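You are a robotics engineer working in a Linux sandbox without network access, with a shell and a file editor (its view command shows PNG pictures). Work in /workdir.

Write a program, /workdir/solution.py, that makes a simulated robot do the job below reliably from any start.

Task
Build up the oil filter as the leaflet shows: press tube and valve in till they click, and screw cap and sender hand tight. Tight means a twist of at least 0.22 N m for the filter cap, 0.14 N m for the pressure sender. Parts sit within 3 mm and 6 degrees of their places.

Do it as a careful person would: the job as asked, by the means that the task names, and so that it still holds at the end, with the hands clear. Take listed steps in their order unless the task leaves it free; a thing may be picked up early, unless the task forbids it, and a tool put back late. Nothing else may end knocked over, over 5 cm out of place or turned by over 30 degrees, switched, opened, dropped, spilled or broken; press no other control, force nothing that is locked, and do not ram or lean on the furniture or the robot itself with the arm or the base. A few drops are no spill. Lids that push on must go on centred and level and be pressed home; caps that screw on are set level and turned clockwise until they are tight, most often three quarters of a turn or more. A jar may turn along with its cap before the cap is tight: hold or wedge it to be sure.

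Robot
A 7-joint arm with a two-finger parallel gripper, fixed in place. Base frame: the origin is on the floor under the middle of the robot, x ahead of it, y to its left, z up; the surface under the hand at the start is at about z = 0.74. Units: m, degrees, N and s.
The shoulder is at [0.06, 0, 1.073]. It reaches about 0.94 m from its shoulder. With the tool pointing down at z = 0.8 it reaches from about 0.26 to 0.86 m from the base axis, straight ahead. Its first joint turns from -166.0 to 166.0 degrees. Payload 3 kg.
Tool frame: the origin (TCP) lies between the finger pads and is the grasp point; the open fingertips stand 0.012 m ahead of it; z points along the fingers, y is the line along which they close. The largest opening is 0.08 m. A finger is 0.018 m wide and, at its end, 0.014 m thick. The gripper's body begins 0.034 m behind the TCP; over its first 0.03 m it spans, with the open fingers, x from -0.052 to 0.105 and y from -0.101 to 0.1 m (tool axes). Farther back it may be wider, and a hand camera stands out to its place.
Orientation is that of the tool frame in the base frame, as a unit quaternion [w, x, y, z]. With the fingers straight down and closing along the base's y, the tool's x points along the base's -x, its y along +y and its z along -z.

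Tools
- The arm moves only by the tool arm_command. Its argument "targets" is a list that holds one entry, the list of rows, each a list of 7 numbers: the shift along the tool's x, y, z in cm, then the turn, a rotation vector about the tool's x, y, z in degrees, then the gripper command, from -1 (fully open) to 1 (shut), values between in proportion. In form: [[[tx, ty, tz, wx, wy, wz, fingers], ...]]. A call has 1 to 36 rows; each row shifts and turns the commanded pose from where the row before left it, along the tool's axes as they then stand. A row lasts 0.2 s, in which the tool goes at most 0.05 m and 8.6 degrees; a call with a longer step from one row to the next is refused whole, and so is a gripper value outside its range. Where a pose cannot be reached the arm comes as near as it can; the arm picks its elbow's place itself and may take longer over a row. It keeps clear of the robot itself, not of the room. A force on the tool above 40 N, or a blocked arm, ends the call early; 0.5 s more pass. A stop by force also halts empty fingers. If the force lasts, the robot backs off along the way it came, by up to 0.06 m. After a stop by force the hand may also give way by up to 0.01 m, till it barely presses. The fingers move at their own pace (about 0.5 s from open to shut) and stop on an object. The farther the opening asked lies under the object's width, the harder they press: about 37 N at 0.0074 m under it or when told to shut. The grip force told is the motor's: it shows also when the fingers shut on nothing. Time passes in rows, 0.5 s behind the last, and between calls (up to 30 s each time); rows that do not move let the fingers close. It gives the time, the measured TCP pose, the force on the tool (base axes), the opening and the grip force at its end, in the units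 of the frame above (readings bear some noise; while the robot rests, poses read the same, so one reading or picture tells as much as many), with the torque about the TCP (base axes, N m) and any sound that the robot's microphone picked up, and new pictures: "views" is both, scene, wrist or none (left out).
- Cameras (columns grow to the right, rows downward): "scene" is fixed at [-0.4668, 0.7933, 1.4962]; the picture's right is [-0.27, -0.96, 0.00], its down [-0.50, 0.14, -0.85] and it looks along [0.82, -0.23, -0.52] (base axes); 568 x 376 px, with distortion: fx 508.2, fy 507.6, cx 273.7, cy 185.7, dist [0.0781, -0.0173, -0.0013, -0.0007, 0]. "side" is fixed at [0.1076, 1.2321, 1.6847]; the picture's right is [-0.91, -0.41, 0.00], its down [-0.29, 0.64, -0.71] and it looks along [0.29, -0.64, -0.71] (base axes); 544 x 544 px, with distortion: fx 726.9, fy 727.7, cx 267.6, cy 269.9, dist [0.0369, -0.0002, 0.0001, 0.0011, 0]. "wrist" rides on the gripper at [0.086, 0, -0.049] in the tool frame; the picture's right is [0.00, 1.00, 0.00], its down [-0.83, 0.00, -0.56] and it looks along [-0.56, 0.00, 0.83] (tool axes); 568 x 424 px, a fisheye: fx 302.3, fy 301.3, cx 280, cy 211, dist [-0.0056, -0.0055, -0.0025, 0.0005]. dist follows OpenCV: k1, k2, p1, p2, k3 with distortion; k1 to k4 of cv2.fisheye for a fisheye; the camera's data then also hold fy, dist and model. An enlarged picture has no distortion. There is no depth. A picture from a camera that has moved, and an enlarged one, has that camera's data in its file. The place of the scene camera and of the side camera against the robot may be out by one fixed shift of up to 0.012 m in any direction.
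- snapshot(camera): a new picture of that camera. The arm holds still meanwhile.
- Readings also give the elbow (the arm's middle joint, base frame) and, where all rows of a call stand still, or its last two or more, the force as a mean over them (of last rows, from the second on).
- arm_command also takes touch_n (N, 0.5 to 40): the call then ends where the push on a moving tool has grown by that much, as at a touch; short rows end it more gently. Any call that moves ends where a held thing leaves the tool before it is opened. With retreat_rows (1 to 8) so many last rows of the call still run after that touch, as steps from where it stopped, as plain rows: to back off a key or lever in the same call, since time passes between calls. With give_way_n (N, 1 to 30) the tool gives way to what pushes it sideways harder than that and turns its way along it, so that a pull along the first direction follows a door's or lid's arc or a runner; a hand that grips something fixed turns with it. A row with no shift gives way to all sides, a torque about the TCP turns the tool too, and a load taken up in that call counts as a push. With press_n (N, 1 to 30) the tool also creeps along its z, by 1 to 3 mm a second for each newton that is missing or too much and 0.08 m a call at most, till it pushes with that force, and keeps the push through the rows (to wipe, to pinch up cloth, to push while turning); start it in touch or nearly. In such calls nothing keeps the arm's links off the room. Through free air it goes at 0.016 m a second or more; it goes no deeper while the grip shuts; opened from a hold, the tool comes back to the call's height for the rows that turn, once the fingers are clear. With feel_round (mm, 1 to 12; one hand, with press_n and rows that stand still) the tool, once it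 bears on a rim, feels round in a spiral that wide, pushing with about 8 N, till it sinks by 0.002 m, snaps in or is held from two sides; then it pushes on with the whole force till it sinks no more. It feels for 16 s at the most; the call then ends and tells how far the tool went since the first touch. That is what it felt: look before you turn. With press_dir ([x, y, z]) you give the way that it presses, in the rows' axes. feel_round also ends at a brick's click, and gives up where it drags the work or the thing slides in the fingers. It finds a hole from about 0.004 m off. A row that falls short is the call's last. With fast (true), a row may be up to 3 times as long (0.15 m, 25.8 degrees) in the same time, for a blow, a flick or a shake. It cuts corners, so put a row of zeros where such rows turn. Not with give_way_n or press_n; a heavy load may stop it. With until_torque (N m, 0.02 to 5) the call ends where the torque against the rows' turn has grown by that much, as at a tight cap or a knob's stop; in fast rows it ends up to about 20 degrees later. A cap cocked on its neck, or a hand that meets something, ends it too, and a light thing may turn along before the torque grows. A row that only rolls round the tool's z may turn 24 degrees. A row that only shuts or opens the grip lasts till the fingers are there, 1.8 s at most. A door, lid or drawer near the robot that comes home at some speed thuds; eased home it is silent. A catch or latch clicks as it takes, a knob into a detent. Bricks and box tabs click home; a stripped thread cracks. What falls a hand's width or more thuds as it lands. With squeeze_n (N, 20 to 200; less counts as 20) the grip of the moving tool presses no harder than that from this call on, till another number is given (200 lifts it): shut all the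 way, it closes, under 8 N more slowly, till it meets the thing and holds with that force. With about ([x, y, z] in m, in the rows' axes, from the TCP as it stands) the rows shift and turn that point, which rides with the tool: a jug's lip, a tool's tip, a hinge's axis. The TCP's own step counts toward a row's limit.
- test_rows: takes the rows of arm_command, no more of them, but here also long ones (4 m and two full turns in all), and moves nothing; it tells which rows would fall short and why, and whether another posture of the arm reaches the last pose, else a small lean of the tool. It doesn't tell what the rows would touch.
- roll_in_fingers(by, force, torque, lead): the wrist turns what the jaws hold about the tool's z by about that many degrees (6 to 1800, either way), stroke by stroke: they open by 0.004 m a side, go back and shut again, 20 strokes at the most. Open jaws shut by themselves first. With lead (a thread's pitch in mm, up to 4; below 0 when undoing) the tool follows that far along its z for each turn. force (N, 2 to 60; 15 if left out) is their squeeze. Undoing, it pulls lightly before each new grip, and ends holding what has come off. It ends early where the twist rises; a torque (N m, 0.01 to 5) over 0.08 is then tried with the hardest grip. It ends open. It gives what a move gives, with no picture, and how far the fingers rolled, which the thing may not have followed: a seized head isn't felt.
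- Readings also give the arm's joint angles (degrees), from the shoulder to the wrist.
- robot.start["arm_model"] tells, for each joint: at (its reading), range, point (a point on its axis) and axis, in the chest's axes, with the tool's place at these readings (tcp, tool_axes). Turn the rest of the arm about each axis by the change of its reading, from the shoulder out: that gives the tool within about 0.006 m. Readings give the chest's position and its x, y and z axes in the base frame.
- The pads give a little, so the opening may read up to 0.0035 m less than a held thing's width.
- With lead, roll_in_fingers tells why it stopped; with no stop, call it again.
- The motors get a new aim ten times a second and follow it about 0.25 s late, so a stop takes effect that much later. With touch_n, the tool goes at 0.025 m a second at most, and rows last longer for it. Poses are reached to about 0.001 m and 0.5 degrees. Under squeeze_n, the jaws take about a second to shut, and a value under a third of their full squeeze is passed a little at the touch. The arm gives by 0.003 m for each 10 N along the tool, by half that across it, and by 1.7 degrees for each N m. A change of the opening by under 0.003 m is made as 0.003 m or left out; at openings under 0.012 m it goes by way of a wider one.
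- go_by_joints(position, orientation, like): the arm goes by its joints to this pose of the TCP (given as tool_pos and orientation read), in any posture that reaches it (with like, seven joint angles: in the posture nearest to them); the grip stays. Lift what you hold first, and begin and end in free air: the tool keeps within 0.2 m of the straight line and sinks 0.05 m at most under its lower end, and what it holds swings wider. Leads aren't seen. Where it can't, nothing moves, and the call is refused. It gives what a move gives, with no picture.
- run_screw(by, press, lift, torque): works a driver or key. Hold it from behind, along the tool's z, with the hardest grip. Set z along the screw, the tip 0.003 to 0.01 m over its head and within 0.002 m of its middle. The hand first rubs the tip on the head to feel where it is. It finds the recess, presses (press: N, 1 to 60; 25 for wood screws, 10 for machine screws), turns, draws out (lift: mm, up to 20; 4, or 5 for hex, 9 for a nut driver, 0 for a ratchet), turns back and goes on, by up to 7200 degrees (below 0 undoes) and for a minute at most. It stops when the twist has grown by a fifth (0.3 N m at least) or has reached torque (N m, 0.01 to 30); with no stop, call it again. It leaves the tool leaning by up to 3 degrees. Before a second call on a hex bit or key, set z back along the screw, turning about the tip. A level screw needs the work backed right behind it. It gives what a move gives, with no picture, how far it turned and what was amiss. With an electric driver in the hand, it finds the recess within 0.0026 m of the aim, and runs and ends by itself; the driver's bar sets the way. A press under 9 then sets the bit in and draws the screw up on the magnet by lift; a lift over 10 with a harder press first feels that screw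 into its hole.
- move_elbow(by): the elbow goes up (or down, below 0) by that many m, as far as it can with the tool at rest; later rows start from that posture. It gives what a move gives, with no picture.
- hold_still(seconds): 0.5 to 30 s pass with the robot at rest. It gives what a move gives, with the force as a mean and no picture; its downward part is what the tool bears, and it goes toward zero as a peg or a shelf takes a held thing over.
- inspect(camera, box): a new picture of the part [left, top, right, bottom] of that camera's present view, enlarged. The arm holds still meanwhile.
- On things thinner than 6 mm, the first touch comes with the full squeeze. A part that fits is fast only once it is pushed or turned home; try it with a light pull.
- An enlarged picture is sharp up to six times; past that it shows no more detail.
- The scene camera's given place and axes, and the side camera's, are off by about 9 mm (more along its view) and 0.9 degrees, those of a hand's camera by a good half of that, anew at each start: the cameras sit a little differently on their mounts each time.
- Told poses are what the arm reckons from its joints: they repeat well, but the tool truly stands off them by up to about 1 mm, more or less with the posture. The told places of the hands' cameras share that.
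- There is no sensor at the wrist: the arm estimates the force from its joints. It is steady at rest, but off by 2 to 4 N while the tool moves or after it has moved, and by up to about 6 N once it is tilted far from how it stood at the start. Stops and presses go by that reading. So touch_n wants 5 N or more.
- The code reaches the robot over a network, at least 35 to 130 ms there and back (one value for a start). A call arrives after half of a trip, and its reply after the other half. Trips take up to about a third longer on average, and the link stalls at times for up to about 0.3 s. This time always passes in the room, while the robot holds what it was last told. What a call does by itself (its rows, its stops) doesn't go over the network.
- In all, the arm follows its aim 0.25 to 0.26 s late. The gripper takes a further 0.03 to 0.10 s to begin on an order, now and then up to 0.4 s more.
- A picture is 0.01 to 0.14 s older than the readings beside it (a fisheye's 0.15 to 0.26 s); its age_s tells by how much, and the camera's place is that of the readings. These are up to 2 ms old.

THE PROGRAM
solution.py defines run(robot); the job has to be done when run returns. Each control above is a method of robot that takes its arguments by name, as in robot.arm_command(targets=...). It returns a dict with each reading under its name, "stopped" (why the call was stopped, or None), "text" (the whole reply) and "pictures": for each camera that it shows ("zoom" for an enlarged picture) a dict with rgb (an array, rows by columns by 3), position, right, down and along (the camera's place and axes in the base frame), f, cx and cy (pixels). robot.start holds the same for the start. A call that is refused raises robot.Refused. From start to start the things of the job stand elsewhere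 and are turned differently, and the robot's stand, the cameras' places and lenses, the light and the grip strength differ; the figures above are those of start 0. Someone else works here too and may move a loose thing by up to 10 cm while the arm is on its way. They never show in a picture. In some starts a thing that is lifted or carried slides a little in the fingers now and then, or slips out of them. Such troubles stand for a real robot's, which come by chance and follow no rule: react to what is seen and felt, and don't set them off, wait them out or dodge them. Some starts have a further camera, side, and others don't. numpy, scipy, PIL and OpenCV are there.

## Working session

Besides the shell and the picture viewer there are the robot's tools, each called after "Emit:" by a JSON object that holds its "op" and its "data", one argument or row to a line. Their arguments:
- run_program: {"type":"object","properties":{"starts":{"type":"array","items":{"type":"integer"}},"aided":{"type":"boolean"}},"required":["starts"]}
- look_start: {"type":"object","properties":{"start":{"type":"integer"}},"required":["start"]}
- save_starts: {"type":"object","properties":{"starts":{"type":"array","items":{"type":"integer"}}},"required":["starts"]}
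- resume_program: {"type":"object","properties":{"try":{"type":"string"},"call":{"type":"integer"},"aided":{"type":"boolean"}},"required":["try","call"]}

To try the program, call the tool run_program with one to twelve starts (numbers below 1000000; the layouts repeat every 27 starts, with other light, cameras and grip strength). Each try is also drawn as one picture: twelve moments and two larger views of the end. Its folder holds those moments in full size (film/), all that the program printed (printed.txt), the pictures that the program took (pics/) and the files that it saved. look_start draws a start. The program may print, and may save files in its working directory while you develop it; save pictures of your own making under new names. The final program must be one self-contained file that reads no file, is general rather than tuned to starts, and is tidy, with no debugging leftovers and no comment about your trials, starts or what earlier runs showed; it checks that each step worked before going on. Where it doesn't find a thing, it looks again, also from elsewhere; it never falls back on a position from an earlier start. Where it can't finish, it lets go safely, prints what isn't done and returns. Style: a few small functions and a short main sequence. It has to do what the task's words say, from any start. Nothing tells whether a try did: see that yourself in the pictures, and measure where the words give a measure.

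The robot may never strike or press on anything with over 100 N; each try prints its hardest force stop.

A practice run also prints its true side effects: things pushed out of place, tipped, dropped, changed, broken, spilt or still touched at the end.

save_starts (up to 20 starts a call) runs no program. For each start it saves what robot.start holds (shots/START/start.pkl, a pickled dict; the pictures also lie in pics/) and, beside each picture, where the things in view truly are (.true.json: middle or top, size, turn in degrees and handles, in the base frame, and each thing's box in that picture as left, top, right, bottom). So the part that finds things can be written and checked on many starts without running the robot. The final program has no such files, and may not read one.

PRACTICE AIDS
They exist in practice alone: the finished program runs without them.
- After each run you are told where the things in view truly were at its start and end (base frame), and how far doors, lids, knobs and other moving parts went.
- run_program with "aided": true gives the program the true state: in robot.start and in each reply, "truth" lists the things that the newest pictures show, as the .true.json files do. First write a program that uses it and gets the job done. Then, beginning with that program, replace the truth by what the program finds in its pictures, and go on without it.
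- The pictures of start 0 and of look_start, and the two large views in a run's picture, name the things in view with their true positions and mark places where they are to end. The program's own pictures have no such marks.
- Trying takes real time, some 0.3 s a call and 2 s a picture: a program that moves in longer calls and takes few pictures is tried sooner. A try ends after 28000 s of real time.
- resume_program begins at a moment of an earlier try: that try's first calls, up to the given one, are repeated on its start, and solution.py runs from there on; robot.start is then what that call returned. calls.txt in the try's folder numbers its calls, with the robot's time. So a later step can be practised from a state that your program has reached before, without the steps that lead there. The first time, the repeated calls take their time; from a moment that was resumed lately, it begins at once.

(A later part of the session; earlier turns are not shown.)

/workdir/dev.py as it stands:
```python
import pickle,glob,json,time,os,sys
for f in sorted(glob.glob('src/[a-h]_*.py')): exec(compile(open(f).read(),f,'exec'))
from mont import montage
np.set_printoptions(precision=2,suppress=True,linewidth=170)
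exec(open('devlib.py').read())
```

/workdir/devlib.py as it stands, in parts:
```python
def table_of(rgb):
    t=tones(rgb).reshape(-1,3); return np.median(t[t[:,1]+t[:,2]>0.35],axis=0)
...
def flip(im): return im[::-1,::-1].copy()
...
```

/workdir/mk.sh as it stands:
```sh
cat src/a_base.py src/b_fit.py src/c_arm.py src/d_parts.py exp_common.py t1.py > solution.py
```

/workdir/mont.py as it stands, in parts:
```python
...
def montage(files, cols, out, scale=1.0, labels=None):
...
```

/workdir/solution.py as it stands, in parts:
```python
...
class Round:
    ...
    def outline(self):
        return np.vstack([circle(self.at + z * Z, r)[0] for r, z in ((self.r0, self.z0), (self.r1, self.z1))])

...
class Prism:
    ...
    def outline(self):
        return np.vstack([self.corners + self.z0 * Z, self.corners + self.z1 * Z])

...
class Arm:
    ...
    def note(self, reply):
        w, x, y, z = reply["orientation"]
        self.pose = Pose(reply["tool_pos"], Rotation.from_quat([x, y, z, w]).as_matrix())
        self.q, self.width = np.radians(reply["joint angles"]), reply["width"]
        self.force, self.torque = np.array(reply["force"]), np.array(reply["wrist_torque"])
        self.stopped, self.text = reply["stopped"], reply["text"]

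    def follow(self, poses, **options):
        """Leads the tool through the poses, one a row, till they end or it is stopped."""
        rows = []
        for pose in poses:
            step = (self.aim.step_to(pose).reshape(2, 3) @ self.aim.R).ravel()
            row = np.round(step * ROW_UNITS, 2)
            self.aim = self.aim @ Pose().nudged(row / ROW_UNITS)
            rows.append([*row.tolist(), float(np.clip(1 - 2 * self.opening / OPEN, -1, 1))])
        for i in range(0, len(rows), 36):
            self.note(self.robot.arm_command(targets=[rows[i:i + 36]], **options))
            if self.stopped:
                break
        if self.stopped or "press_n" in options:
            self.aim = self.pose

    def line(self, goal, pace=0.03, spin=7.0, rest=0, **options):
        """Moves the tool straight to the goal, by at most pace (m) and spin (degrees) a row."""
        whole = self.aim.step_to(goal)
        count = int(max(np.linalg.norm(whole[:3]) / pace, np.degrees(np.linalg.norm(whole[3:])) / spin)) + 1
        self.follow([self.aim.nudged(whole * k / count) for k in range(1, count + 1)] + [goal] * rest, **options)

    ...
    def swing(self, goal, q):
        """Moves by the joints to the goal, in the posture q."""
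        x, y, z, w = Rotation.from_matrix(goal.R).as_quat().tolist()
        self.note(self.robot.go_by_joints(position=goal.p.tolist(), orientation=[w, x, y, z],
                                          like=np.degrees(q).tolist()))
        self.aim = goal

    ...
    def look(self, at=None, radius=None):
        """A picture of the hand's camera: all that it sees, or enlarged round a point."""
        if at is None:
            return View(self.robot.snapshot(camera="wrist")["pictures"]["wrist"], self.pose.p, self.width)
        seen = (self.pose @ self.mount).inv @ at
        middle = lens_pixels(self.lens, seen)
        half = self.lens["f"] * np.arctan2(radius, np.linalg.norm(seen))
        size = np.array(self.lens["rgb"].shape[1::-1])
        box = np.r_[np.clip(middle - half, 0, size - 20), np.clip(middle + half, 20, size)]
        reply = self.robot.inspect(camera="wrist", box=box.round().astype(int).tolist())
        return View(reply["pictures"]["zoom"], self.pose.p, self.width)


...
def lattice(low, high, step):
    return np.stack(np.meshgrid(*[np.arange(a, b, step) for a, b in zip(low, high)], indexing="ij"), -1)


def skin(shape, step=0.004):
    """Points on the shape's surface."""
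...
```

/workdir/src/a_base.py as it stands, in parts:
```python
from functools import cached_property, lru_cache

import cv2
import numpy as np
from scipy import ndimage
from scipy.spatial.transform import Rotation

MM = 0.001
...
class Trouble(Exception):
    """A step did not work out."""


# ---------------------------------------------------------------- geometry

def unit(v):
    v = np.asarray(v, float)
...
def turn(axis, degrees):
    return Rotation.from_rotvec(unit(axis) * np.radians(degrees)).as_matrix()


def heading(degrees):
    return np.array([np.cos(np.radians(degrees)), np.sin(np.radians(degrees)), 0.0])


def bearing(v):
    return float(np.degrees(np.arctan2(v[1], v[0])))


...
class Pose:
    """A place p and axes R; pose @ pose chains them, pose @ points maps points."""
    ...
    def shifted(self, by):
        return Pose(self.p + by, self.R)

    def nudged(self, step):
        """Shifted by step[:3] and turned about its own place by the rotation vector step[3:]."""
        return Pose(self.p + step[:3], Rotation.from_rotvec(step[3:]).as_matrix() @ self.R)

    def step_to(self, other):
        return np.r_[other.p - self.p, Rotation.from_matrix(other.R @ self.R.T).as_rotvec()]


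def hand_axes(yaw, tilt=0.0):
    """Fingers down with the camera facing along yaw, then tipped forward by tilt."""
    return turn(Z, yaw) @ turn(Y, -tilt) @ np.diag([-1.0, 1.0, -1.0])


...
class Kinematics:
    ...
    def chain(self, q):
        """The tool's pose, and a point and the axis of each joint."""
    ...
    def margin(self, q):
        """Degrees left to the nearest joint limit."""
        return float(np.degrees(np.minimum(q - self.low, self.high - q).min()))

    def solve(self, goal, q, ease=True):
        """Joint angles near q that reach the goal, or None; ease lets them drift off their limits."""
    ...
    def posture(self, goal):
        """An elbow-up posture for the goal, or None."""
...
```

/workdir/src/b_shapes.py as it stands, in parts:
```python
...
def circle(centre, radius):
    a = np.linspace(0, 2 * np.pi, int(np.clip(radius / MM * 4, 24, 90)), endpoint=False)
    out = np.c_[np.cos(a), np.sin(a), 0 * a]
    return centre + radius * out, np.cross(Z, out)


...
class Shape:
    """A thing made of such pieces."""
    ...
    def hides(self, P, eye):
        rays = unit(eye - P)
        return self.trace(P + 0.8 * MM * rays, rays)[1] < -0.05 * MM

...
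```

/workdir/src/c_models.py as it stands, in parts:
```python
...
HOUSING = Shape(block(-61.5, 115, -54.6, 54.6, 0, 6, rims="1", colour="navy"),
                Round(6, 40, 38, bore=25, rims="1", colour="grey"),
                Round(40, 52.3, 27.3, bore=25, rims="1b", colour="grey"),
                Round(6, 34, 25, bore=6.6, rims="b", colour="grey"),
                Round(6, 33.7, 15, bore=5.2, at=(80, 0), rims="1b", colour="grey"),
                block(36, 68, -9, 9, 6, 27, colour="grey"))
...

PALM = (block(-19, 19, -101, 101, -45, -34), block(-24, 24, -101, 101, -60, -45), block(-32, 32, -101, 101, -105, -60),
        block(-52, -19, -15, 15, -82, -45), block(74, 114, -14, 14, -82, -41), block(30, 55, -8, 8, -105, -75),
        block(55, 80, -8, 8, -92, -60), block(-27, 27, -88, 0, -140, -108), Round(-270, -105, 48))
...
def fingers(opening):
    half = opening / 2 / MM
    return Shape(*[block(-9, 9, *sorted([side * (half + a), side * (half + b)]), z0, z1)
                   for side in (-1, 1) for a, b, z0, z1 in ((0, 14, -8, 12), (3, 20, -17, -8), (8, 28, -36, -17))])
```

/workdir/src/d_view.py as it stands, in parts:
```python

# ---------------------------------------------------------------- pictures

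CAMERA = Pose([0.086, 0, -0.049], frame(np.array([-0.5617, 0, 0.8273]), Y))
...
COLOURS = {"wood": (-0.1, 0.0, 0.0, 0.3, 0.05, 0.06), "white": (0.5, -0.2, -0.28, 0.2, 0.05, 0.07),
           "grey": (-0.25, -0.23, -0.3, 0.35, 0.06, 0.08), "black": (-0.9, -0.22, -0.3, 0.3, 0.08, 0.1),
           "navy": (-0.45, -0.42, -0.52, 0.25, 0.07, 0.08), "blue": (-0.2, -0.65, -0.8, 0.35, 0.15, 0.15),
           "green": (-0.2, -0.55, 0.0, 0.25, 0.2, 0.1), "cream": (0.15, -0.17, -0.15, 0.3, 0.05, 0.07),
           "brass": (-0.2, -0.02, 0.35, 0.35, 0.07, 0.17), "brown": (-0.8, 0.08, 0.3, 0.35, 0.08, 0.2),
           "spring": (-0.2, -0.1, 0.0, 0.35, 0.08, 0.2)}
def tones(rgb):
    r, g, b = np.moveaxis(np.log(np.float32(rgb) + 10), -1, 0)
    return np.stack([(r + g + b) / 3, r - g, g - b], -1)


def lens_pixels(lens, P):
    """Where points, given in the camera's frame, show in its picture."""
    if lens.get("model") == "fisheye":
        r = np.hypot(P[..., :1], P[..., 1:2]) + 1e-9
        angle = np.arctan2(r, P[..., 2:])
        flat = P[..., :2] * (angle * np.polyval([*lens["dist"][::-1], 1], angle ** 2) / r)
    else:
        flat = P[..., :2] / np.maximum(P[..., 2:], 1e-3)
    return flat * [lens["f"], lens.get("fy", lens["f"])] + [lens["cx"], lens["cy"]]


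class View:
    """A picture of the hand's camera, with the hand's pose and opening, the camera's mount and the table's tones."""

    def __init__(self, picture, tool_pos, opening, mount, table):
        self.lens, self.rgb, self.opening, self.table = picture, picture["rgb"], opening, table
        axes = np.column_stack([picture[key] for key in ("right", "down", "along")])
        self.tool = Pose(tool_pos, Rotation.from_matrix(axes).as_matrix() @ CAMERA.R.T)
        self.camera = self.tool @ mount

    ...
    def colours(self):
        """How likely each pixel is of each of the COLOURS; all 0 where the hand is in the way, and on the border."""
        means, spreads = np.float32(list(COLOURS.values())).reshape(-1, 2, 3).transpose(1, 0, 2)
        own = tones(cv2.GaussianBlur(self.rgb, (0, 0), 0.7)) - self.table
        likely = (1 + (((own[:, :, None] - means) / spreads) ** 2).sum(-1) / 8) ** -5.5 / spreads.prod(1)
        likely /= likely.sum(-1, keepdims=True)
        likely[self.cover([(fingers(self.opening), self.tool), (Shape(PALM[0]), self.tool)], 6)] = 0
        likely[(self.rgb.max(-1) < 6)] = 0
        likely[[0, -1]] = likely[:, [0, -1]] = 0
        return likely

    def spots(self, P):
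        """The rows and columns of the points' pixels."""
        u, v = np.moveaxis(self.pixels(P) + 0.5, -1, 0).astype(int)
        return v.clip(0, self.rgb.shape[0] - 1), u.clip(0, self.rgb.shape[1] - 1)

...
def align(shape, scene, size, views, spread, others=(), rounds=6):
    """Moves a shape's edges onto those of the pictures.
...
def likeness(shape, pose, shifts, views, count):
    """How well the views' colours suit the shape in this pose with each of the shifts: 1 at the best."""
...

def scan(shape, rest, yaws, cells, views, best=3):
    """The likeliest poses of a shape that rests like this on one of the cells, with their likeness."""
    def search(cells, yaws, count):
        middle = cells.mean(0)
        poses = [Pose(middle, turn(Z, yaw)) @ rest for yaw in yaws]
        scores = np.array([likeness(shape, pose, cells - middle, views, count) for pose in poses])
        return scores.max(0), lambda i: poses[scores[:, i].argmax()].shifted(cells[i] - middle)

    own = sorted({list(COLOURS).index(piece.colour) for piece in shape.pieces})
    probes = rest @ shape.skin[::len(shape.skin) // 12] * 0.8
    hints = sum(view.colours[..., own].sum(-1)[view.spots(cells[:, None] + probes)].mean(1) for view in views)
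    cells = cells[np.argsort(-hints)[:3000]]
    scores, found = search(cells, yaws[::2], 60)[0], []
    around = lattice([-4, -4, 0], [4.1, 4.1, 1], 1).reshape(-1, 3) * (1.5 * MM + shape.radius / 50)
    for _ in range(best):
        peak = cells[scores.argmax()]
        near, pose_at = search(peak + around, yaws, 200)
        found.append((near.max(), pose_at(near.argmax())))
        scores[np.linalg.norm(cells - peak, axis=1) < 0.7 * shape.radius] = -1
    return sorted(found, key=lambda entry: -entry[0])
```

View /workdir/v/a.png

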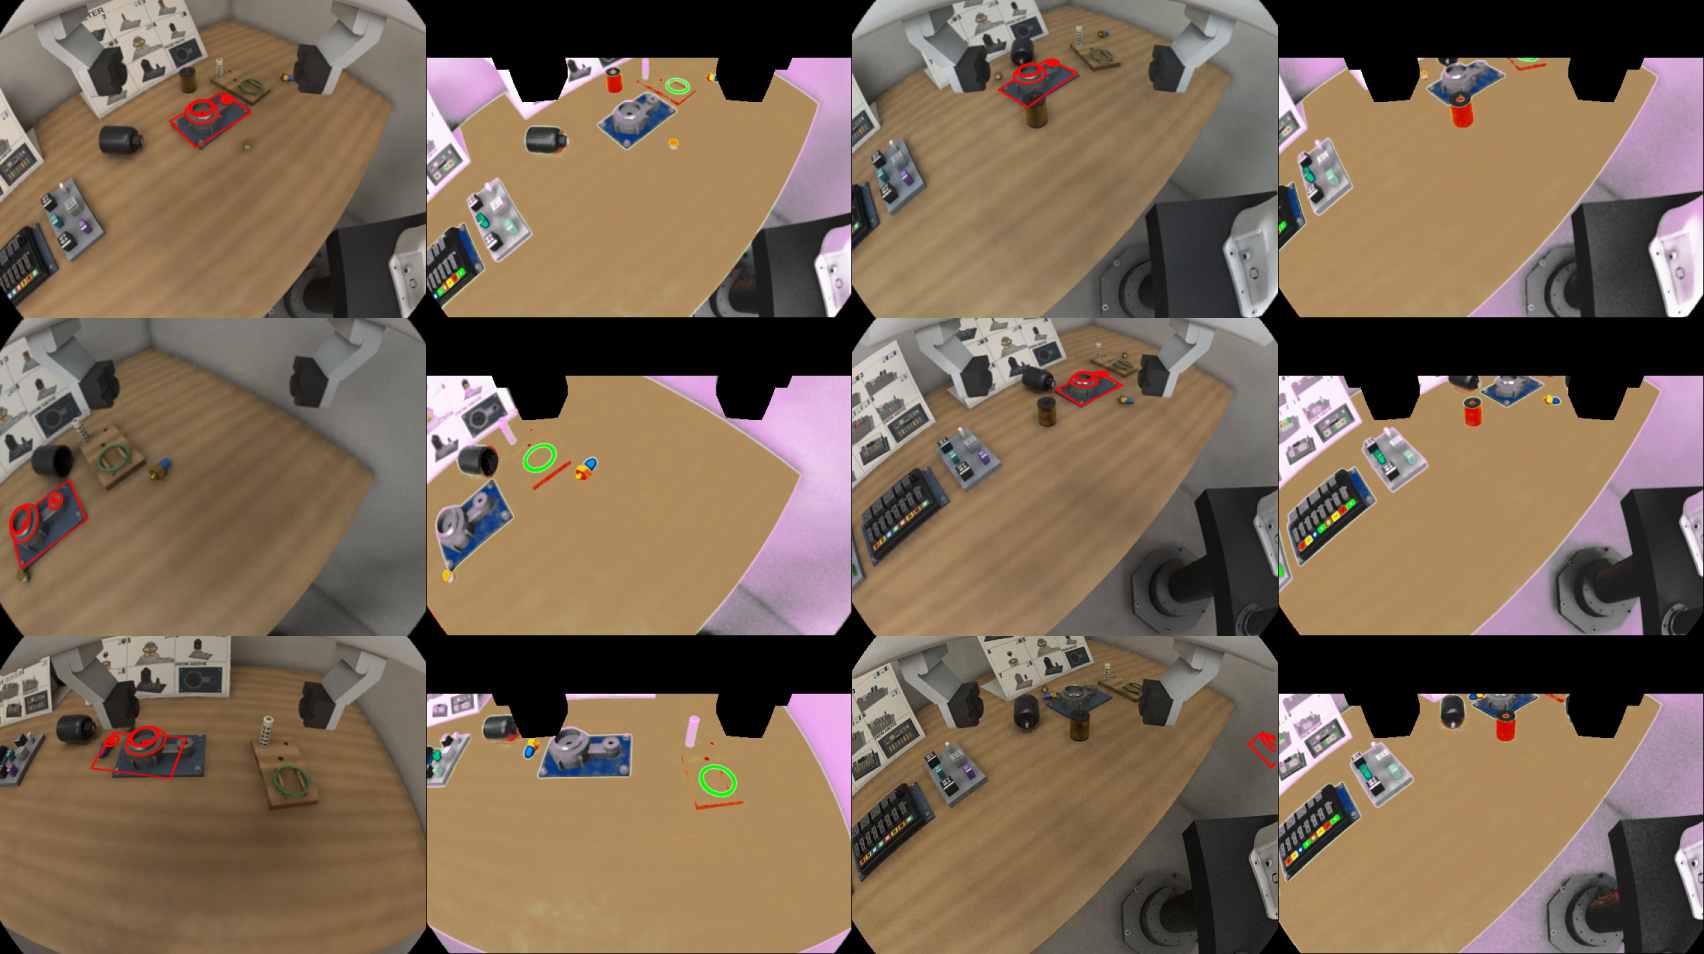

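```bash
cd /workdir && python - <<'E'
s=open('src/d_view.py').read()
s=s.replace("[(fingers(self.opening), self.tool), (Shape(PALM[0]), self.tool)], 6)","[(fingers(self.opening), self.tool)], 6)")
a=s.index("def scan(")
s=s[:a]+'''def scan(shape, rest, yaws, cells, views, best=3):
    """The likeliest poses of a shape that rests like this on one of the cells, with their likeness."""
    def search(cells, yaws, count):
        middle = cells.mean(0)
        poses = [Pose(middle, turn(Z, yaw)) @ rest for yaw in yaws]
        scores = np.array([likeness(shape, pose, cells - middle, views, count) for pose in poses])
        return scores.max(0), np.asarray(yaws)[scores.argmax(0)]

    own = sorted({list(COLOURS).index(piece.colour) for piece in shape.pieces})
    probes = rest @ shape.skin[::len(shape.skin) // 12] * 0.8
    hints = sum(view.colours[..., own].sum(-1)[view.spots(cells[:, None] + probes)].mean(1) for view in views)
    cells = cells[np.argsort(-hints)[:3000]]
    rough, found = search(cells, yaws[::2], 60)[0], []
    around = lattice([-4, -4, 0], [5, 5, 1], 1).reshape(-1, 3)
    for _ in range(best):
        peak = cells[rough.argmax()]
        rough[np.linalg.norm(cells - peak, axis=1) < shape.radius] = -1
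        near = peak + around * shape.radius / 8
        scores, turns = search(near, yaws, 120)
        near, yaw = near[scores.argmax()] + around * shape.radius / 40, turns[scores.argmax()]
        scores, turns = search(near, yaw + np.arange(-8, 9, 4) * (len(yaws) > 1), 250)
        found.append((scores.max(), Pose(near[scores.argmax()], turn(Z, turns[scores.argmax()])) @ rest))
    return sorted(found, key=lambda entry: -entry[0])
'''
open('src/d_view.py','w').write(s)
E
cat > src/f_arm.py <<'E'


# ---------------------------------------------------------------- the arm

OPEN = 0.08
ROW_UNITS = np.repeat([100, 180 / np.pi], 3)


class Arm:
    """The robot's controls. pose is where the tool is, aim where it has been told to be."""

    def __init__(self, robot):
        self.robot, self.kin = robot, Kinematics(robot.start)
        self.lens, self.mount, self.opening = robot.start["pictures"]["wrist"], CAMERA, OPEN
        seen = tones(self.lens["rgb"]).reshape(-1, 3)
        warmth = seen[:, 1] + seen[:, 2]
        self.table = np.median(seen[warmth > np.percentile(warmth, 97) - 0.25], axis=0)
        self.note(robot.start)
        self.aim = self.pose

    def note(self, reply):
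        w, x, y, z = reply["orientation"]
        self.pose = Pose(reply["tool_pos"], Rotation.from_quat([x, y, z, w]).as_matrix())
        self.q, self.width = np.radians(reply["joint angles"]), reply["width"]
        self.force, self.torque = np.array(reply["force"]), np.array(reply["wrist_torque"])
        self.stopped, self.text = reply["stopped"], reply["text"]

    def follow(self, poses, **options):
        """Leads the tool through the poses, one a row, till they end or it is stopped."""
        rows = []
        for pose in poses:
            row = np.round((self.aim.step_to(pose).reshape(2, 3) @ self.aim.R).ravel() * ROW_UNITS, 2)
            self.aim = self.aim @ Pose().nudged(row / ROW_UNITS)
            rows.append([*row.tolist(), float(np.clip(1 - 2 * self.opening / OPEN, -1, 1))])
        for i in range(0, len(rows), 36):
            self.note(self.robot.arm_command(targets=[rows[i:i + 36]], **options))
            if self.stopped:
                break
        if self.stopped or "press_n" in options:
            self.aim = self.pose

    def line(self, goal, pace=0.03, spin=7.0, rest=0, **options):
        """Moves the tool straight to the goal, by at most pace (m) and spin (degrees) a row."""
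        whole = self.aim.step_to(goal)
        count = int(max(np.linalg.norm(whole[:3]) / pace, np.degrees(np.linalg.norm(whole[3:])) / spin)) + 1
        self.follow([self.aim.nudged(whole * k / count) for k in range(1, count + 1)] + [goal] * rest, **options)

    def shift(self, by, pace=0.03, **options):
        self.line(self.aim.shifted(by), pace, **options)

    def swing(self, goal, q):
        """Moves by the joints to the goal, in the posture q."""
        x, y, z, w = Rotation.from_matrix(goal.R).as_quat().tolist()
        self.note(self.robot.go_by_joints(position=goal.p.tolist(), orientation=[w, x, y, z],
                                          like=np.degrees(q).tolist()))
        self.aim = self.pose if self.stopped else goal

    def grip(self, opening, squeeze=200):
        self.opening = opening
        self.follow([self.aim] * 3, squeeze_n=squeeze)

    def look(self, at=None, radius=None):
        """A picture of the hand's camera: all that it sees, or enlarged round a point."""
        if at is None:
            picture = self.robot.snapshot(camera="wrist")["pictures"]["wrist"]
        else:
            seen = (self.pose @ self.mount).inv @ at
            middle = lens_pixels(self.lens, seen)
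            half = max(45, self.lens["f"] * np.arctan2(radius, np.linalg.norm(seen)))
            size = np.array(self.lens["rgb"].shape[1::-1])
            box = np.r_[np.clip(middle - half, 0, size - 20), np.clip(middle + half, 20, size)]
            picture = self.robot.inspect(camera="wrist", box=box.round().astype(int).tolist())["pictures"]["zoom"]
        return View(picture, self.pose.p, round(self.width, 3), self.mount, self.table)
E
cat > src/g_move.py <<'E'


# ---------------------------------------------------------------- moving among the things

HOVER = 0.07


class Bench:
    """What is known of the table: its height, the places of the things, and points on whatever else is on it."""

    def __init__(self):
        self.height, self.places, self.clutter = 0.74, {}, np.zeros((0, 3))

    def others(self, *shapes):
        return [(shape, pose) for shape, pose in self.places.items() if shape not in shapes]

    def cloud(self, *without):
        return np.vstack([self.clutter, *[pose @ shape.skin for shape, pose in self.others(*without)]])

    def gap(self, shape, pose, cloud):
        """How far the shape stays off the table and the cloud's points."""
        local = pose.inv @ cloud
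        local = local[((local > shape.outline.min(0) - 0.03) & (local < shape.outline.max(0) + 0.03)).all(1)]
        return shape.distance(local).min(initial=(pose @ shape.outline)[:, 2].min() - self.height)

    def hand_room(self, tool, opening, cloud):
        """The room round the hand beyond the least that it needs."""
        return min(self.gap(PALM, tool, cloud) - 5 * MM, 3 * self.gap(fingers(opening), tool, cloud))

    def arm_room(self, joints, cloud):
        balls = np.vstack([np.linspace(joints[3], joints[5], 8), joints[6]])
        return min(np.linalg.norm(cloud[::5, None] - balls, axis=2).min(initial=1), balls[:, 2].min() - self.height) - 0.075


def comfort(arm, bench, tool, opening, cloud, lift=HOVER):
    """How well the hand can come straight down to this pose: below 0 not at all, 1 with room to spare."""
    room = 1.0
    for height in np.arange(0, lift + 0.02, 0.02):
        room = min(room, bench.hand_room(tool.shifted(height * Z), opening, cloud) / 0.012)
        if room < 0:
            return room
    above = arm.kin.posture(tool.shifted(lift * Z))
    q = None if above is None else arm.kin.solve(tool, above, ease=False)
    if q is None:
        return -1.0
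    slack = (min(arm.kin.margin(q), arm.kin.margin(above)) - 4) / 12
    return min(room, slack, bench.arm_room(arm.kin.chain(q)[1], cloud) / 0.02)


def way_is_free(arm, bench, start, end, cloud, load):
    """Whether the arm, and the load (shape and pose in the tool's frame), stay clear from posture to posture."""
    for q in np.linspace(start, end, int(np.abs(end - start).max() / 0.07) + 2):
        tool, joints, _ = arm.kin.chain(q)
        rooms = [bench.hand_room(tool, OPEN, cloud), bench.arm_room(joints, cloud)]
        if min(rooms + [bench.gap(shape, tool @ held, cloud) for shape, held in load]) < 0.012:
            return False
    return True


def raised(tool, height):
    """The pose that much higher, and drawn towards the robot where that is much."""
    return tool.shifted(height * Z - max(0, height - 0.05) * 0.6 * heading(bearing(tool.p)))


def travel(arm, bench, goal, load=()):
    """Takes the tool to the goal, going over the things by no more than is needed."""
    cloud = bench.cloud(*[shape for shape, _ in load])
    for up, down in sorted(product((0, 0.05, 0.1, 0.17, 0.25), repeat=2), key=sum):
        start, end = raised(arm.aim, up), raised(goal, down)
        first, last = arm.kin.solve(start, arm.q, ease=False), arm.kin.posture(end)
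        if first is None or last is None or not way_is_free(arm, bench, first, last, cloud, load):
            continue
        if up:
            arm.line(raised(arm.aim, min(up, 0.05)))
            arm.line(start)
        arm.swing(end, last)
        if down and not arm.stopped:
            arm.line(raised(goal, min(down, 0.05)))
            arm.line(goal)
        if arm.stopped:
            raise Trouble("the arm was stopped on its way: " + arm.stopped)
        return
    raise Trouble("there is no free way for the arm")


def go_to_see(arm, bench, target, distance, side=0, pitch=56, shape=None):
    """Points the camera at the target, from about so many degrees to the side and above; the shape may lie there."""
    cloud = bench.cloud()
    for more_side, more_pitch in sorted(product(range(-120, 121, 30), (0, 12, -12, 24, -24)),
                                        key=lambda more: abs(more[0]) + 2 * abs(more[1])):
        tool = Pose(R=hand_axes(bearing(target) + side + more_side, 55.8 - pitch - more_pitch))
        eye = target - distance * (tool @ CAMERA).z
        tool = tool.shifted(eye - tool @ CAMERA.p)
        if any(other.hides(place.inv @ target[None], place.inv @ eye)[0] for other, place in bench.others(shape)):
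            continue
        if bench.hand_room(tool, OPEN, cloud) > 0.02 and comfort(arm, bench, tool, OPEN, cloud, 0) > 0.4:
            return travel(arm, bench, tool)
    raise Trouble("there is no place to look from")
E
cat > src/h_find.py <<'E'


# ---------------------------------------------------------------- finding the things

def table_cells(bench, low, high, step, place=Pose()):
    cells = place @ lattice([*low, 0], [*high, step], step).reshape(-1, 3)
    return np.c_[cells[:, :2], np.full(len(cells), bench.height)]


def calibrate(arm, housing, views, spread):
    """Fits the housing's pose and the camera's mount together."""
    def scene(x):
        return (housing.nudged(np.r_[x[:3] * 0.01, 0, 0, x[3] * 0.1]),
                CAMERA.nudged(drift + np.r_[x[4:7] * 0.005, x[7:] * 0.01]))

    drift = CAMERA.step_to(arm.mount)
    return align(HOUSING, scene, 10, views, spread, rounds=8)


def find_housing(arm, bench):
    """Looks along the table for the housing, then measures it and the camera's mount from several sides."""
    cells = table_cells(bench, (-0.9, -0.9), (0.9, 0.9), 0.01)
    cells = cells[np.abs(np.hypot(*cells.T[:2]) - 0.6) < 0.3]
    first = bearing(arm.pose.p)
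    for sweep in (0, -35, 35, -70, 70, -105, 20, -20, -55):
        go_to_see(arm, bench, 0.68 * heading(np.clip(first + sweep, -90, 110)) + bench.height * Z, 0.46, pitch=60)
        score, guess = scan(HOUSING, Pose(-HOUSING.middle * [1, 1, 0]), range(0, 360, 15), cells, [arm.look()])[0]
        print("sweep", sweep, score, guess.p, bearing(guess.R[:, 0]))
        if score < 0.38:
            continue
        views, mount = [], arm.mount
        for distance, side, pitch in ((0.38, 0, 60), (0.25, 75, 52), (0.25, -75, 52), (0.21, 0, 68), (0.33, 0, 42)):
            middle = guess @ HOUSING.middle
            go_to_see(arm, bench, middle, distance, side, pitch)
            views.append(arm.look(middle, 0.11))
            guess, mount, score = calibrate(arm, guess, views, 0.004)
            print("  cal", score, guess.p, bearing(guess.R[:, 0]), CAMERA.step_to(mount) * 1000)
            if score < 0.5:
                break
        else:
            arm.mount, bench.height, bench.places[HOUSING] = mount, guess.p[2], guess
            return
    raise Trouble("the housing was not found")


def overview(arm, bench):
    views = []
    for along, pitch in ((-0.15, 60), (0.04, 72), (0.22, 60)):
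        target = bench.places[HOUSING] @ np.array([along, 0, 0])
        go_to_see(arm, bench, target + 0.05 * heading(bearing(target)), 0.43, pitch=pitch, shape=HOUSING)
        views.append(arm.look())
    return views
E
python - <<'E'
s=open('/workdir/src/a_base.py').read()
s=s.replace("lru_cache\n","lru_cache\nfrom itertools import product\n",1)
open('/workdir/src/a_base.py','w').write(s)
s=open('/workdir/src/c_models.py').read()
s=s.replace("PALM = (block","PALM = Shape(block")
open('/workdir/src/c_models.py','w').write(s)
E
cat > dbg.py <<'E'


# ---- development logging
import pickle, time
np.set_printoptions(precision=4, suppress=True, linewidth=170)
LOG = []
_look = Arm.look
def _logged(self, at=None, radius=None):
    v = _look(self, at, radius)
    import sys
    LOG.append(dict(tag=sys._getframe(1).f_code.co_name, cam=v.lens, p=v.tool.p, w=v.opening, table=v.table,
                    mount=(self.mount.p, self.mount.R)))
    return v
Arm.look = _logged
def save_log(**more):
    pickle.dump(dict(views=LOG, **more), open('log.pkl', 'wb'))
E
cat > t1.py <<'E'
def run(robot):
    arm, bench = Arm(robot), Bench()
    t=time.time()
    try:
        find_housing(arm, bench)
        overview(arm, bench)
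    finally:
        h=bench.places.get(HOUSING,Pose())
        save_log(housing=(h.p,h.R)); print('time',time.time()-t)
E
echo 'cat src/[a-z]_*.py dbg.py t1.py > solution.py' > mk.sh; sh mk.sh; python -c "import solution"
```

```text
(no output)
```

Emit:
{"op": "run_program", "data": {
  "starts": [0,4,18]
}}

```text
start 0: the program ran to its end; ended at 28 s after 18 calls; force stops 0; side effects: none; picture: runs/033_start0/film.png
truly, at the start (base frame, m): filter element middle [0.585, 0.54, 0.771], turned 90.0 degrees; sealing ring middle [0.565, 0.363, 0.766], turned -43.0 degrees; centre tube middle [0.615, 0.452, 0.783], turned -43.0 degrees; bypass valve middle [0.365, 0.392, 0.751], turned -59.0 degrees; filter cap middle [0.366, 0.674, 0.773], turned -95.0 degrees; pressure sender middle [0.635, 0.239, 0.751], turned -2.0 degrees; slim relay middle [0.159, 0.716, 0.763], turned -45.0 degrees; cube relay middle [0.122, 0.753, 0.763], turned -45.0 degrees; cube relay middle [0.199, 0.756, 0.763], turned -45.0 degrees
truly, at the end (base frame, m): filter element middle [0.585, 0.54, 0.771], turned 90.0 degrees; sealing ring middle [0.565, 0.363, 0.766], turned -43.0 degrees; centre tube middle [0.615, 0.452, 0.783], turned -43.0 degrees; bypass valve middle [0.365, 0.392, 0.751], turned -59.0 degrees; filter cap middle [0.366, 0.674, 0.773], turned -95.0 degrees; pressure sender middle [0.635, 0.239, 0.751], turned -2.0 degrees; parts board middle [0.592, 0.392, 0.752], turned -43.0 degrees
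sweep 0 0.5709737192932574 [0.4425 0.4916 0.74  ] -45.00000000000002
  cal 0.9376181474480151 [0.4377 0.492  0.742 ] -44.92398389426168 [-0.8006 -0.9351  0.4408 -6.6588  0.1487  0.2922]
  cal 0.8985365853658537 [0.4414 0.4924 0.7415] -44.16974894092625 [ -4.658   -5.736    0.4909  -5.0003   1.553  -13.6724]
  cal 0.9001931745009659 [0.4418 0.4916 0.7416] -45.49962572852042 [-3.7278 -2.2499  0.0834 -7.0309  2.4436 10.0333]
  cal 0.9045563549160671 [0.4416 0.4916 0.7422] -45.30447093192259 [-3.8155 -2.7732 -0.8088 -6.9854  3.1083  6.7228]
  cal 0.877812257564003 [0.4416 0.4915 0.7403] -45.383251296456976 [-3.6797 -2.8651  1.0655 -7.9715  2.5362  7.6052]
time 44.77650809288025

start 4: the program ran to its end; ended at 25 s after 18 calls; force stops 0; side effects: none; picture: runs/033_start4/film.png
truly, at the start (base frame, m): filter element middle [0.762, 0.066, 0.771], turned 148.0 degrees; sealing ring middle [0.53, -0.281, 0.766], turned -83.0 degrees; centre tube middle [0.625, -0.245, 0.783], turned -83.0 degrees; bypass valve middle [0.697, 0.047, 0.751], turned 6.0 degrees; filter cap middle [0.683, 0.171, 0.773], turned -99.0 degrees; pressure sender middle [0.63, 0.084, 0.751], turned -99.0 degrees; parts board middle [0.569, -0.276, 0.752], turned -83.0 degrees
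truly, at the end (base frame, m): filter element middle [0.762, 0.066, 0.771], turned 148.0 degrees; sealing ring middle [0.53, -0.281, 0.766], turned -83.0 degrees; centre tube middle [0.625, -0.245, 0.783], turned -83.0 degrees; bypass valve middle [0.697, 0.047, 0.751], turned 6.0 degrees; filter cap middle [0.683, 0.171, 0.773], turned -99.0 degrees; pressure sender middle [0.63, 0.084, 0.751], turned -99.0 degrees; parts board middle [0.569, -0.276, 0.752], turned -83.0 degrees
sweep 0 0.5076186473107549 [ 0.6081 -0.0206  0.74  ] -86.0
  cal 0.9508506616257089 [ 0.6107 -0.017   0.7401] -90.12240756300679 [ 0.5687 -0.9599  0.0736 -3.1673  3.6296 -0.2871]
  cal 0.9297560975609757 [ 0.6105 -0.0143  0.7391] -88.76939829320196 [ -0.4109  -2.2006  -0.1175  -0.3267   6.5037 -23.0797]
  cal 0.9327296248382924 [ 0.6101 -0.0149  0.7379] -89.95132386165375 [ 0.5165  1.25    0.9302 -1.3206  6.9472 -2.3317]
  cal 0.9258902791145333 [ 0.6103 -0.015   0.7401] -90.36178344013925 [ 0.0728  2.0072 -1.8664 -2.4716  9.0982  3.8833]
  cal 0.8678071539657853 [ 0.6102 -0.0151  0.7393] -90.39603337570642 [ 0.046   1.7318 -1.025  -3.6393  9.0009  3.4382]
time 40.11036539077759

start 18: the program crashed; ended at 8 s after 5 calls; force stops 1, the hardest at 40 N; side effects: none; picture: runs/033_start18/film.png
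truly, at the start (base frame, m): filter element middle [0.599, 0.609, 0.771], turned -91.0 degrees; sealing ring middle [0.568, 0.338, 0.766], turned -40.0 degrees; centre tube middle [0.614, 0.429, 0.783], turned -40.0 degrees; bypass valve middle [0.462, 0.677, 0.751], turned 56.0 degrees; filter cap middle [0.331, 0.421, 0.773], turned -65.0 degrees; pressure sender middle [0.516, 0.438, 0.751], turned 169.0 degrees
truly, at the end (base frame, m): filter element middle [0.599, 0.609, 0.771], turned -91.0 degrees; sealing ring middle [0.568, 0.338, 0.766], turned -40.0 degrees; centre tube middle [0.614, 0.429, 0.783], turned -40.0 degrees; bypass valve middle [0.462, 0.677, 0.751], turned 56.0 degrees; filter cap middle [0.331, 0.421, 0.773], turned -65.0 degrees; pressure sender middle [0.516, 0.438, 0.751], turned 169.0 degrees
sweep 0 0.4342628203889781 [0.4762 0.5299 0.74  ] 124.0
  cal 0.2608695652173913 [0.4861 0.5272 0.7365] 127.05347926929377 [  1.115    2.3414  -0.8013  25.5172 -20.8914   0.7935]
time 10.917715549468994
Traceback (most recent call last):
  File "solution.py", line 765, in run
    find_housing(arm, bench)
    ~~~~~~~~~~~~^^^^^^^^^^^^
  File "solution.py", line 718, in find_housing
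    go_to_see(arm, bench, 0.68 * heading(np.clip(first + sweep, -90, 110)) + bench.height * Z, 0.46, pitch=60)
    ~~~~~~~~~^^^^^^^^^^^^^^^^^^^^^^^^^^^^^^^^^^^^^^^^^^^^^^^^^^^^^^^^^^^^^^^^^^^^^^^^^^^^^^^^^^^^^^^^^^^^^^^^^
  File "solution.py", line 691, in go_to_see
    return travel(arm, bench, tool)
  File "solution.py", line 675, in travel
    raise Trouble("the arm was stopped on its way: " + arm.stopped)
<run_path>.Trouble: the arm was stopped on its way: the force on the tool passed its limit at 40 N (the readings are from after the stop); the commanded pose is now the measured one
```

View /workdir/runs/033_start18/film.png

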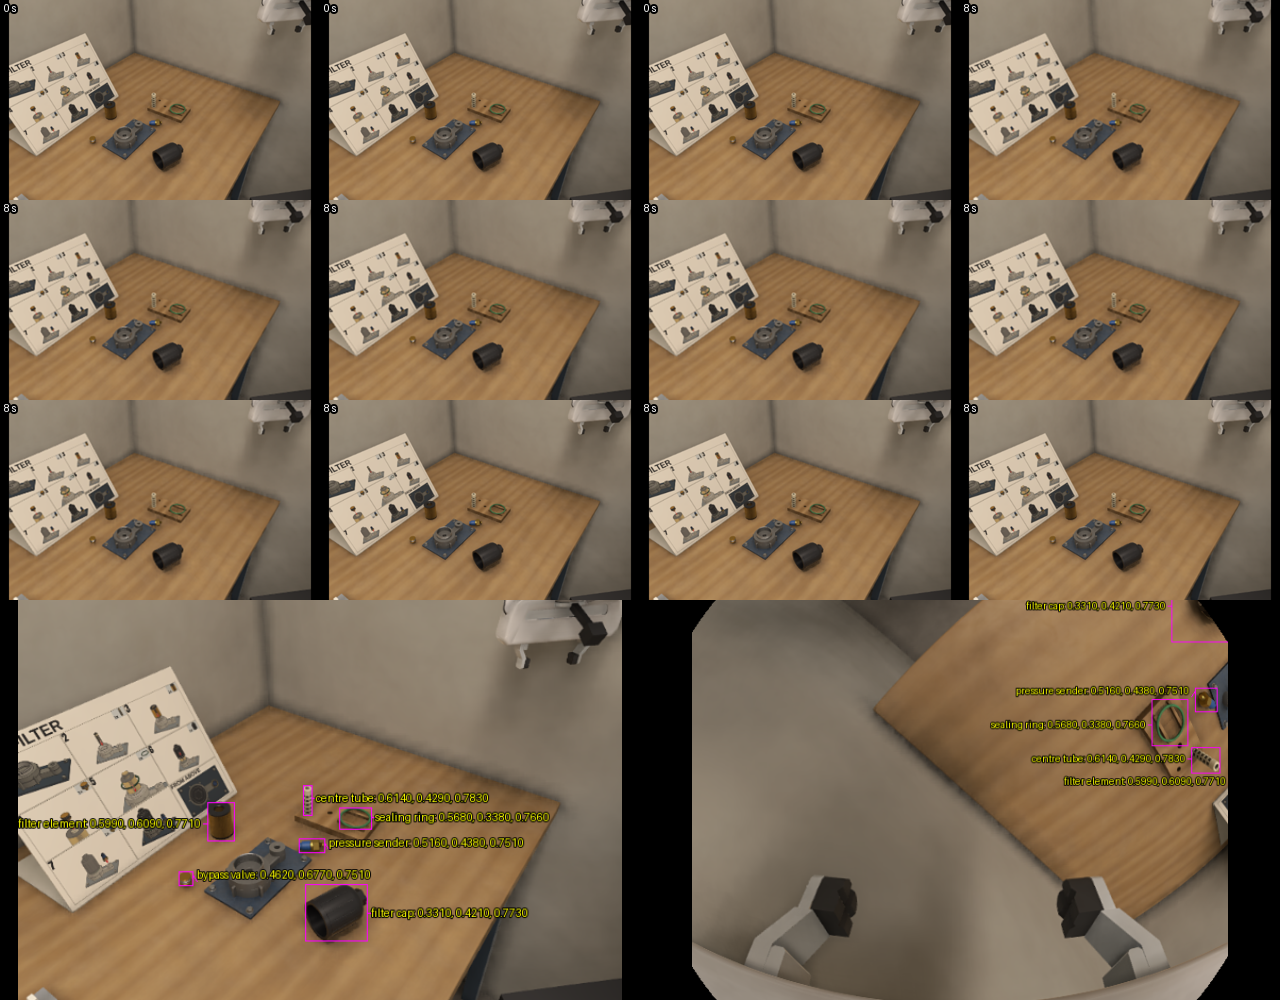

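```bash
cd /workdir && python - <<'E'
s=open('src/a_base.py').read()
s=s.replace("from scipy.spatial.transform","from scipy.spatial import ConvexHull, cKDTree\nfrom scipy.spatial.transform")
open('src/a_base.py','w').write(s)
s=open('src/d_view.py').read()
s=s.replace("np.polyval([*lens[\"dist\"][::-1], 1], angle ** 2)","np.polyval([*lens[\"dist\"][::-1], 1], np.minimum(angle ** 2, 2))")
open('src/d_view.py','w').write(s)
s=open('src/g_move.py').read()
a=s.index("class Bench"); b=s.index("    def others")
s=s[:a]+'''class Bench:
    """What is known of the table: its height, the places of the things, points on whatever else is on it,
    and the bounds within which there is no wall."""

    def __init__(self, arm):
        self.height, self.places, self.clutter = 0.74, {}, np.zeros((0, 3))
        hand = arm.pose @ PALM.outline
        start = np.vstack([circle(np.zeros(3), 0.3)[0], *[hand + 0.03 * heading(45 * k) for k in range(8)]])
        self.bounds = ConvexHull(start[:, :2])

    def cells(self, low, high, step, place=Pose()):
        return (place @ lattice([*low, 0], [*high, step], step)[:, :, 0]) * [1, 1, 0] + self.height * Z

    def widen(self, view):
        """Takes in the bare table that the view shows."""
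        cells = self.cells((-1.2, -1.2), (1.2, 1.2), 0.01)
        bare = ndimage.binary_erosion(view.colours[..., 0][view.spots(cells)] > 0.6, iterations=3)
        self.bounds = ConvexHull(np.vstack([self.bounds.points[self.bounds.vertices], cells[bare][:, :2]]))

    def room(self, P):
        """How far the points stay off the table and the bounds."""
        walls = self.bounds.equations
        return min(P[:, 2].min() - self.height, -(P[:, :2] @ walls[:, :2].T + walls[:, 2]).max())

'''+s[b:]
s=s.replace("initial=(pose @ shape.outline)[:, 2].min() - self.height)","initial=self.room(pose @ shape.outline))")
s=s.replace("How far the shape stays off the table and the cloud's points.","How far the shape stays off these and the cloud's points.")
s=s.replace(".min(initial=1), balls[:, 2].min() - self.height) - 0.075",".min(initial=1), self.room(balls)) - 0.075")
s=s.replace("        return min(np.linalg.norm(cloud[::5, None] - balls, axis=2).min(initial=1), self.room(balls)) - 0.075","        return np.linalg.norm(cloud[::5, None] - balls, axis=2).min(initial=self.room(balls)) - 0.075")
open('src/g_move.py','w').write(s)
s=open('src/h_find.py').read()
a=s.index("def table_cells"); b=s.index("def calibrate")
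s=s[:a]+s[b:]
a=s.index("def find_housing"); b=s.index("def overview")
s=s[:a]+'''def sweep(arm, bench):
    """Views from where the hand is, and from other places over the table."""
    yield arm.look()
    for side in (0, -30, 30, -60, 60, -15, 15, -45, 45):
        middle = bench.bounds.points[bench.bounds.vertices].mean(0)
        try:
            go_to_see(arm, bench, 0.68 * heading(bearing(middle) + side) + bench.height * Z, 0.46, pitch=60)
        except NoWay:
            continue
        yield arm.look()


def find_housing(arm, bench):
    """Seeks the housing, then measures it and the camera's mount from several sides."""
    cells = bench.cells((-0.9, -0.9), (0.9, 0.9), 0.01)
    cells = cells[np.abs(np.linalg.norm(cells[..., :2], axis=2) - 0.6) < 0.3]
    for view in sweep(arm, bench):
        bench.widen(view)
        score, guess = scan(HOUSING, Pose(-HOUSING.middle * [1, 1, 0]), range(0, 360, 15), cells, [view])[0]
        debug("sweep", score, guess.p, bearing(guess.R[:, 0]))
        if score < 0.42:
            continue
        views, mount = [], arm.mount
        for distance, side, pitch in ((0.38, 0, 60), (0.25, 75, 52), (0.25, -75, 52), (0.21, 0, 68), (0.33, 0, 42)):
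            middle = guess @ HOUSING.middle
            go_to_see(arm, bench, middle, distance, side, pitch)
            if not views:
                bench.widen(arm.look())
            views.append(arm.look(middle, 0.11))
            guess, mount, score = calibrate(arm, guess, views, 0.004)
            if score < 0.5:
                break
        else:
            debug("  cal", score, guess.p, bearing(guess.R[:, 0]), CAMERA.step_to(mount) * 1000)
            arm.mount, bench.height, bench.places[HOUSING] = mount, guess.p[2], guess
            return
    raise Trouble("the housing was not found")


'''+s[b:]
s=s.replace("        views.append(arm.look())\n","        views.append(arm.look())\n        bench.widen(views[-1])\n")
open('src/h_find.py','w').write(s)
s=open('src/a_base.py').read()
s=s.replace('''    """A step did not work out."""
''','''    """A step did not work out."""


class NoWay(Trouble):
    """The arm cannot get where it is wanted; it has not moved."""
''')
open('src/a_base.py','w').write(s)
s=open('src/g_move.py').read()
s=s.replace('Trouble("there is no','NoWay("there is no')
open('src/g_move.py','w').write(s)
s=open('dbg.py').read()
s+='''def debug(*a):
    print(*[round(float(x),3) if isinstance(x,(float,np.floating)) else x for x in a],file=DBG,flush=True)
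DBG=open('debug.txt','w')
'''
open('dbg.py','w').write(s)
s=open('t1.py').read()
s=s.replace("arm, bench = Arm(robot), Bench()","arm = Arm(robot); bench = Bench(arm)").replace("print(","debug(")
open('t1.py','w').write(s)
E
cat >> devlib.py <<'E'
def debug(*a): print(*[round(float(x),3) if isinstance(x,(float,np.floating)) else x for x in a])
def load(path):
    D=pickle.load(open(path+'/log.pkl','rb'))
    D['views']=[(d['tag'],View(d['cam'],d['p'],d['w'],Pose(*d['mount']),d['table'])) for d in D['views']]
    return D
class FakeRobot:
    def __init__(s,k): s.start=pickle.load(open(f'shots/{k%27}/start.pkl','rb')); s.start.setdefault('stopped',None); s.start.setdefault('text','')
E
cat > p1.py <<'E'
exec(open('dev.py').read())
import matplotlib
E
cat > p1.py <<'E'
exec(open('dev.py').read())
ims=[]
for s in range(27):
    arm=Arm(FakeRobot(s)); b=Bench(arm); v=View(arm.lens,arm.pose.p,0.08,CAMERA,arm.table); b.widen(v)
    cells=b.cells((-1.2,-1.2),(1.2,1.2),0.008); im=v.rgb[v.spots(cells)][...,::-1].copy()
    P=(b.bounds.points[b.bounds.vertices]+1.2)/0.008
    cv2.polylines(im,[np.int32(P[:,::-1])],True,(0,0,255)); ims.append(flip(im)[:230,:260])
    cells = b.cells((-0.9, -0.9), (0.9, 0.9), 0.01); cells = cells[np.abs(np.linalg.norm(cells[..., :2], axis=2) - 0.6) < 0.3]
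    f=scan(HOUSING, Pose(-HOUSING.middle * [1, 1, 0]), range(0, 360, 15), cells, [v])
    print(s,arm.table-table_of(v.rgb),[(round(float(a),2),round(bearing(p.R[:,0]))) for a,p in f])
montage(ims,7,'v/a.png',1,list(range(27)))
E
python p1.py; sh mk.sh
```

```text
0 [0. 0. 0.] [(0.54, -49), (0.32, -68), (0.27, 82)]
1 [-0. -0. -0.] [(0.45, -60), (0.32, 165), (0.3, 64)]
2 [-0. -0. -0.] [(0.53, -41), (0.3, -131), (0.21, 67)]
3 [-0. -0. -0.] [(0.47, -45), (0.36, 150), (0.3, 45)]
4 [0. 0. 0.] [(0.53, -94), (0.28, 71), (0.23, 128)]
5 [0. 0. 0.] [(0.4, -41), (0.29, 30), (0.29, 158)]
6 [0. 0. 0.] [(0.5, -41), (0.41, 176), (0.33, 64)]
7 [ 0. -0.  0.] [(0.52, -37), (0.23, 172), (0.17, -4)]
8 [-0. -0.  0.] [(0.5, -53), (0.34, -139), (0.29, 56)]
9 [-0. -0. -0.] [(0.53, -53), (0.34, -124), (0.27, -79)]
10 [0. 0. 0.] [(0.56, -49), (0.24, -94), (0.23, -112)]
11 [0. 0. 0.] [(0.53, -41), (0.25, 116), (0.24, 64)]
12 [0. 0. 0.] [(0.5, -34), (0.34, 176), (0.29, 53)]
13 [0. 0. 0.] [(0.49, -82), (0.23, 60), (0.19, 143)]
14 [0. 0. 0.] [(0.51, -45), (0.34, 169), (0.25, -38)]
15 [-0.  0. -0.] [(0.52, -56), (0.34, 176), (0.3, 75)]
16 [0. 0. 0.] [(0.51, -45), (0.31, 150), (0.25, 131)]
17 [-0.  0.  0.] [(0.54, -49), (0.31, 105), (0.19, -94)]
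18 [0. 0. 0.] [(0.48, 128), (0.31, 139), (0.27, -79)]
19 [0. 0. 0.] [(0.45, -49), (0.26, 161), (0.26, 150)]
20 [0. 0. 0.] [(0.52, -98), (0.23, 52), (0.19, 142)]
21 [ 0. -0.  0.] [(0.46, -49), (0.38, 158), (0.3, 45)]
22 [0. 0. 0.] [(0.59, -45), (0.26, -67), (0.25, 19)]
23 [0. 0. 0.] [(0.48, -90), (0.27, 83), (0.17, 56)]
24 [0. 0. 0.] [(0.55, -41), (0.31, 150), (0.25, -22)]
25 [ 0. -0.  0.] [(0.49, -45), (0.37, -109), (0.28, 60)]
26 [-0. -0. -0.] [(0.51, -38), (0.3, 128), (0.29, 53)]
```

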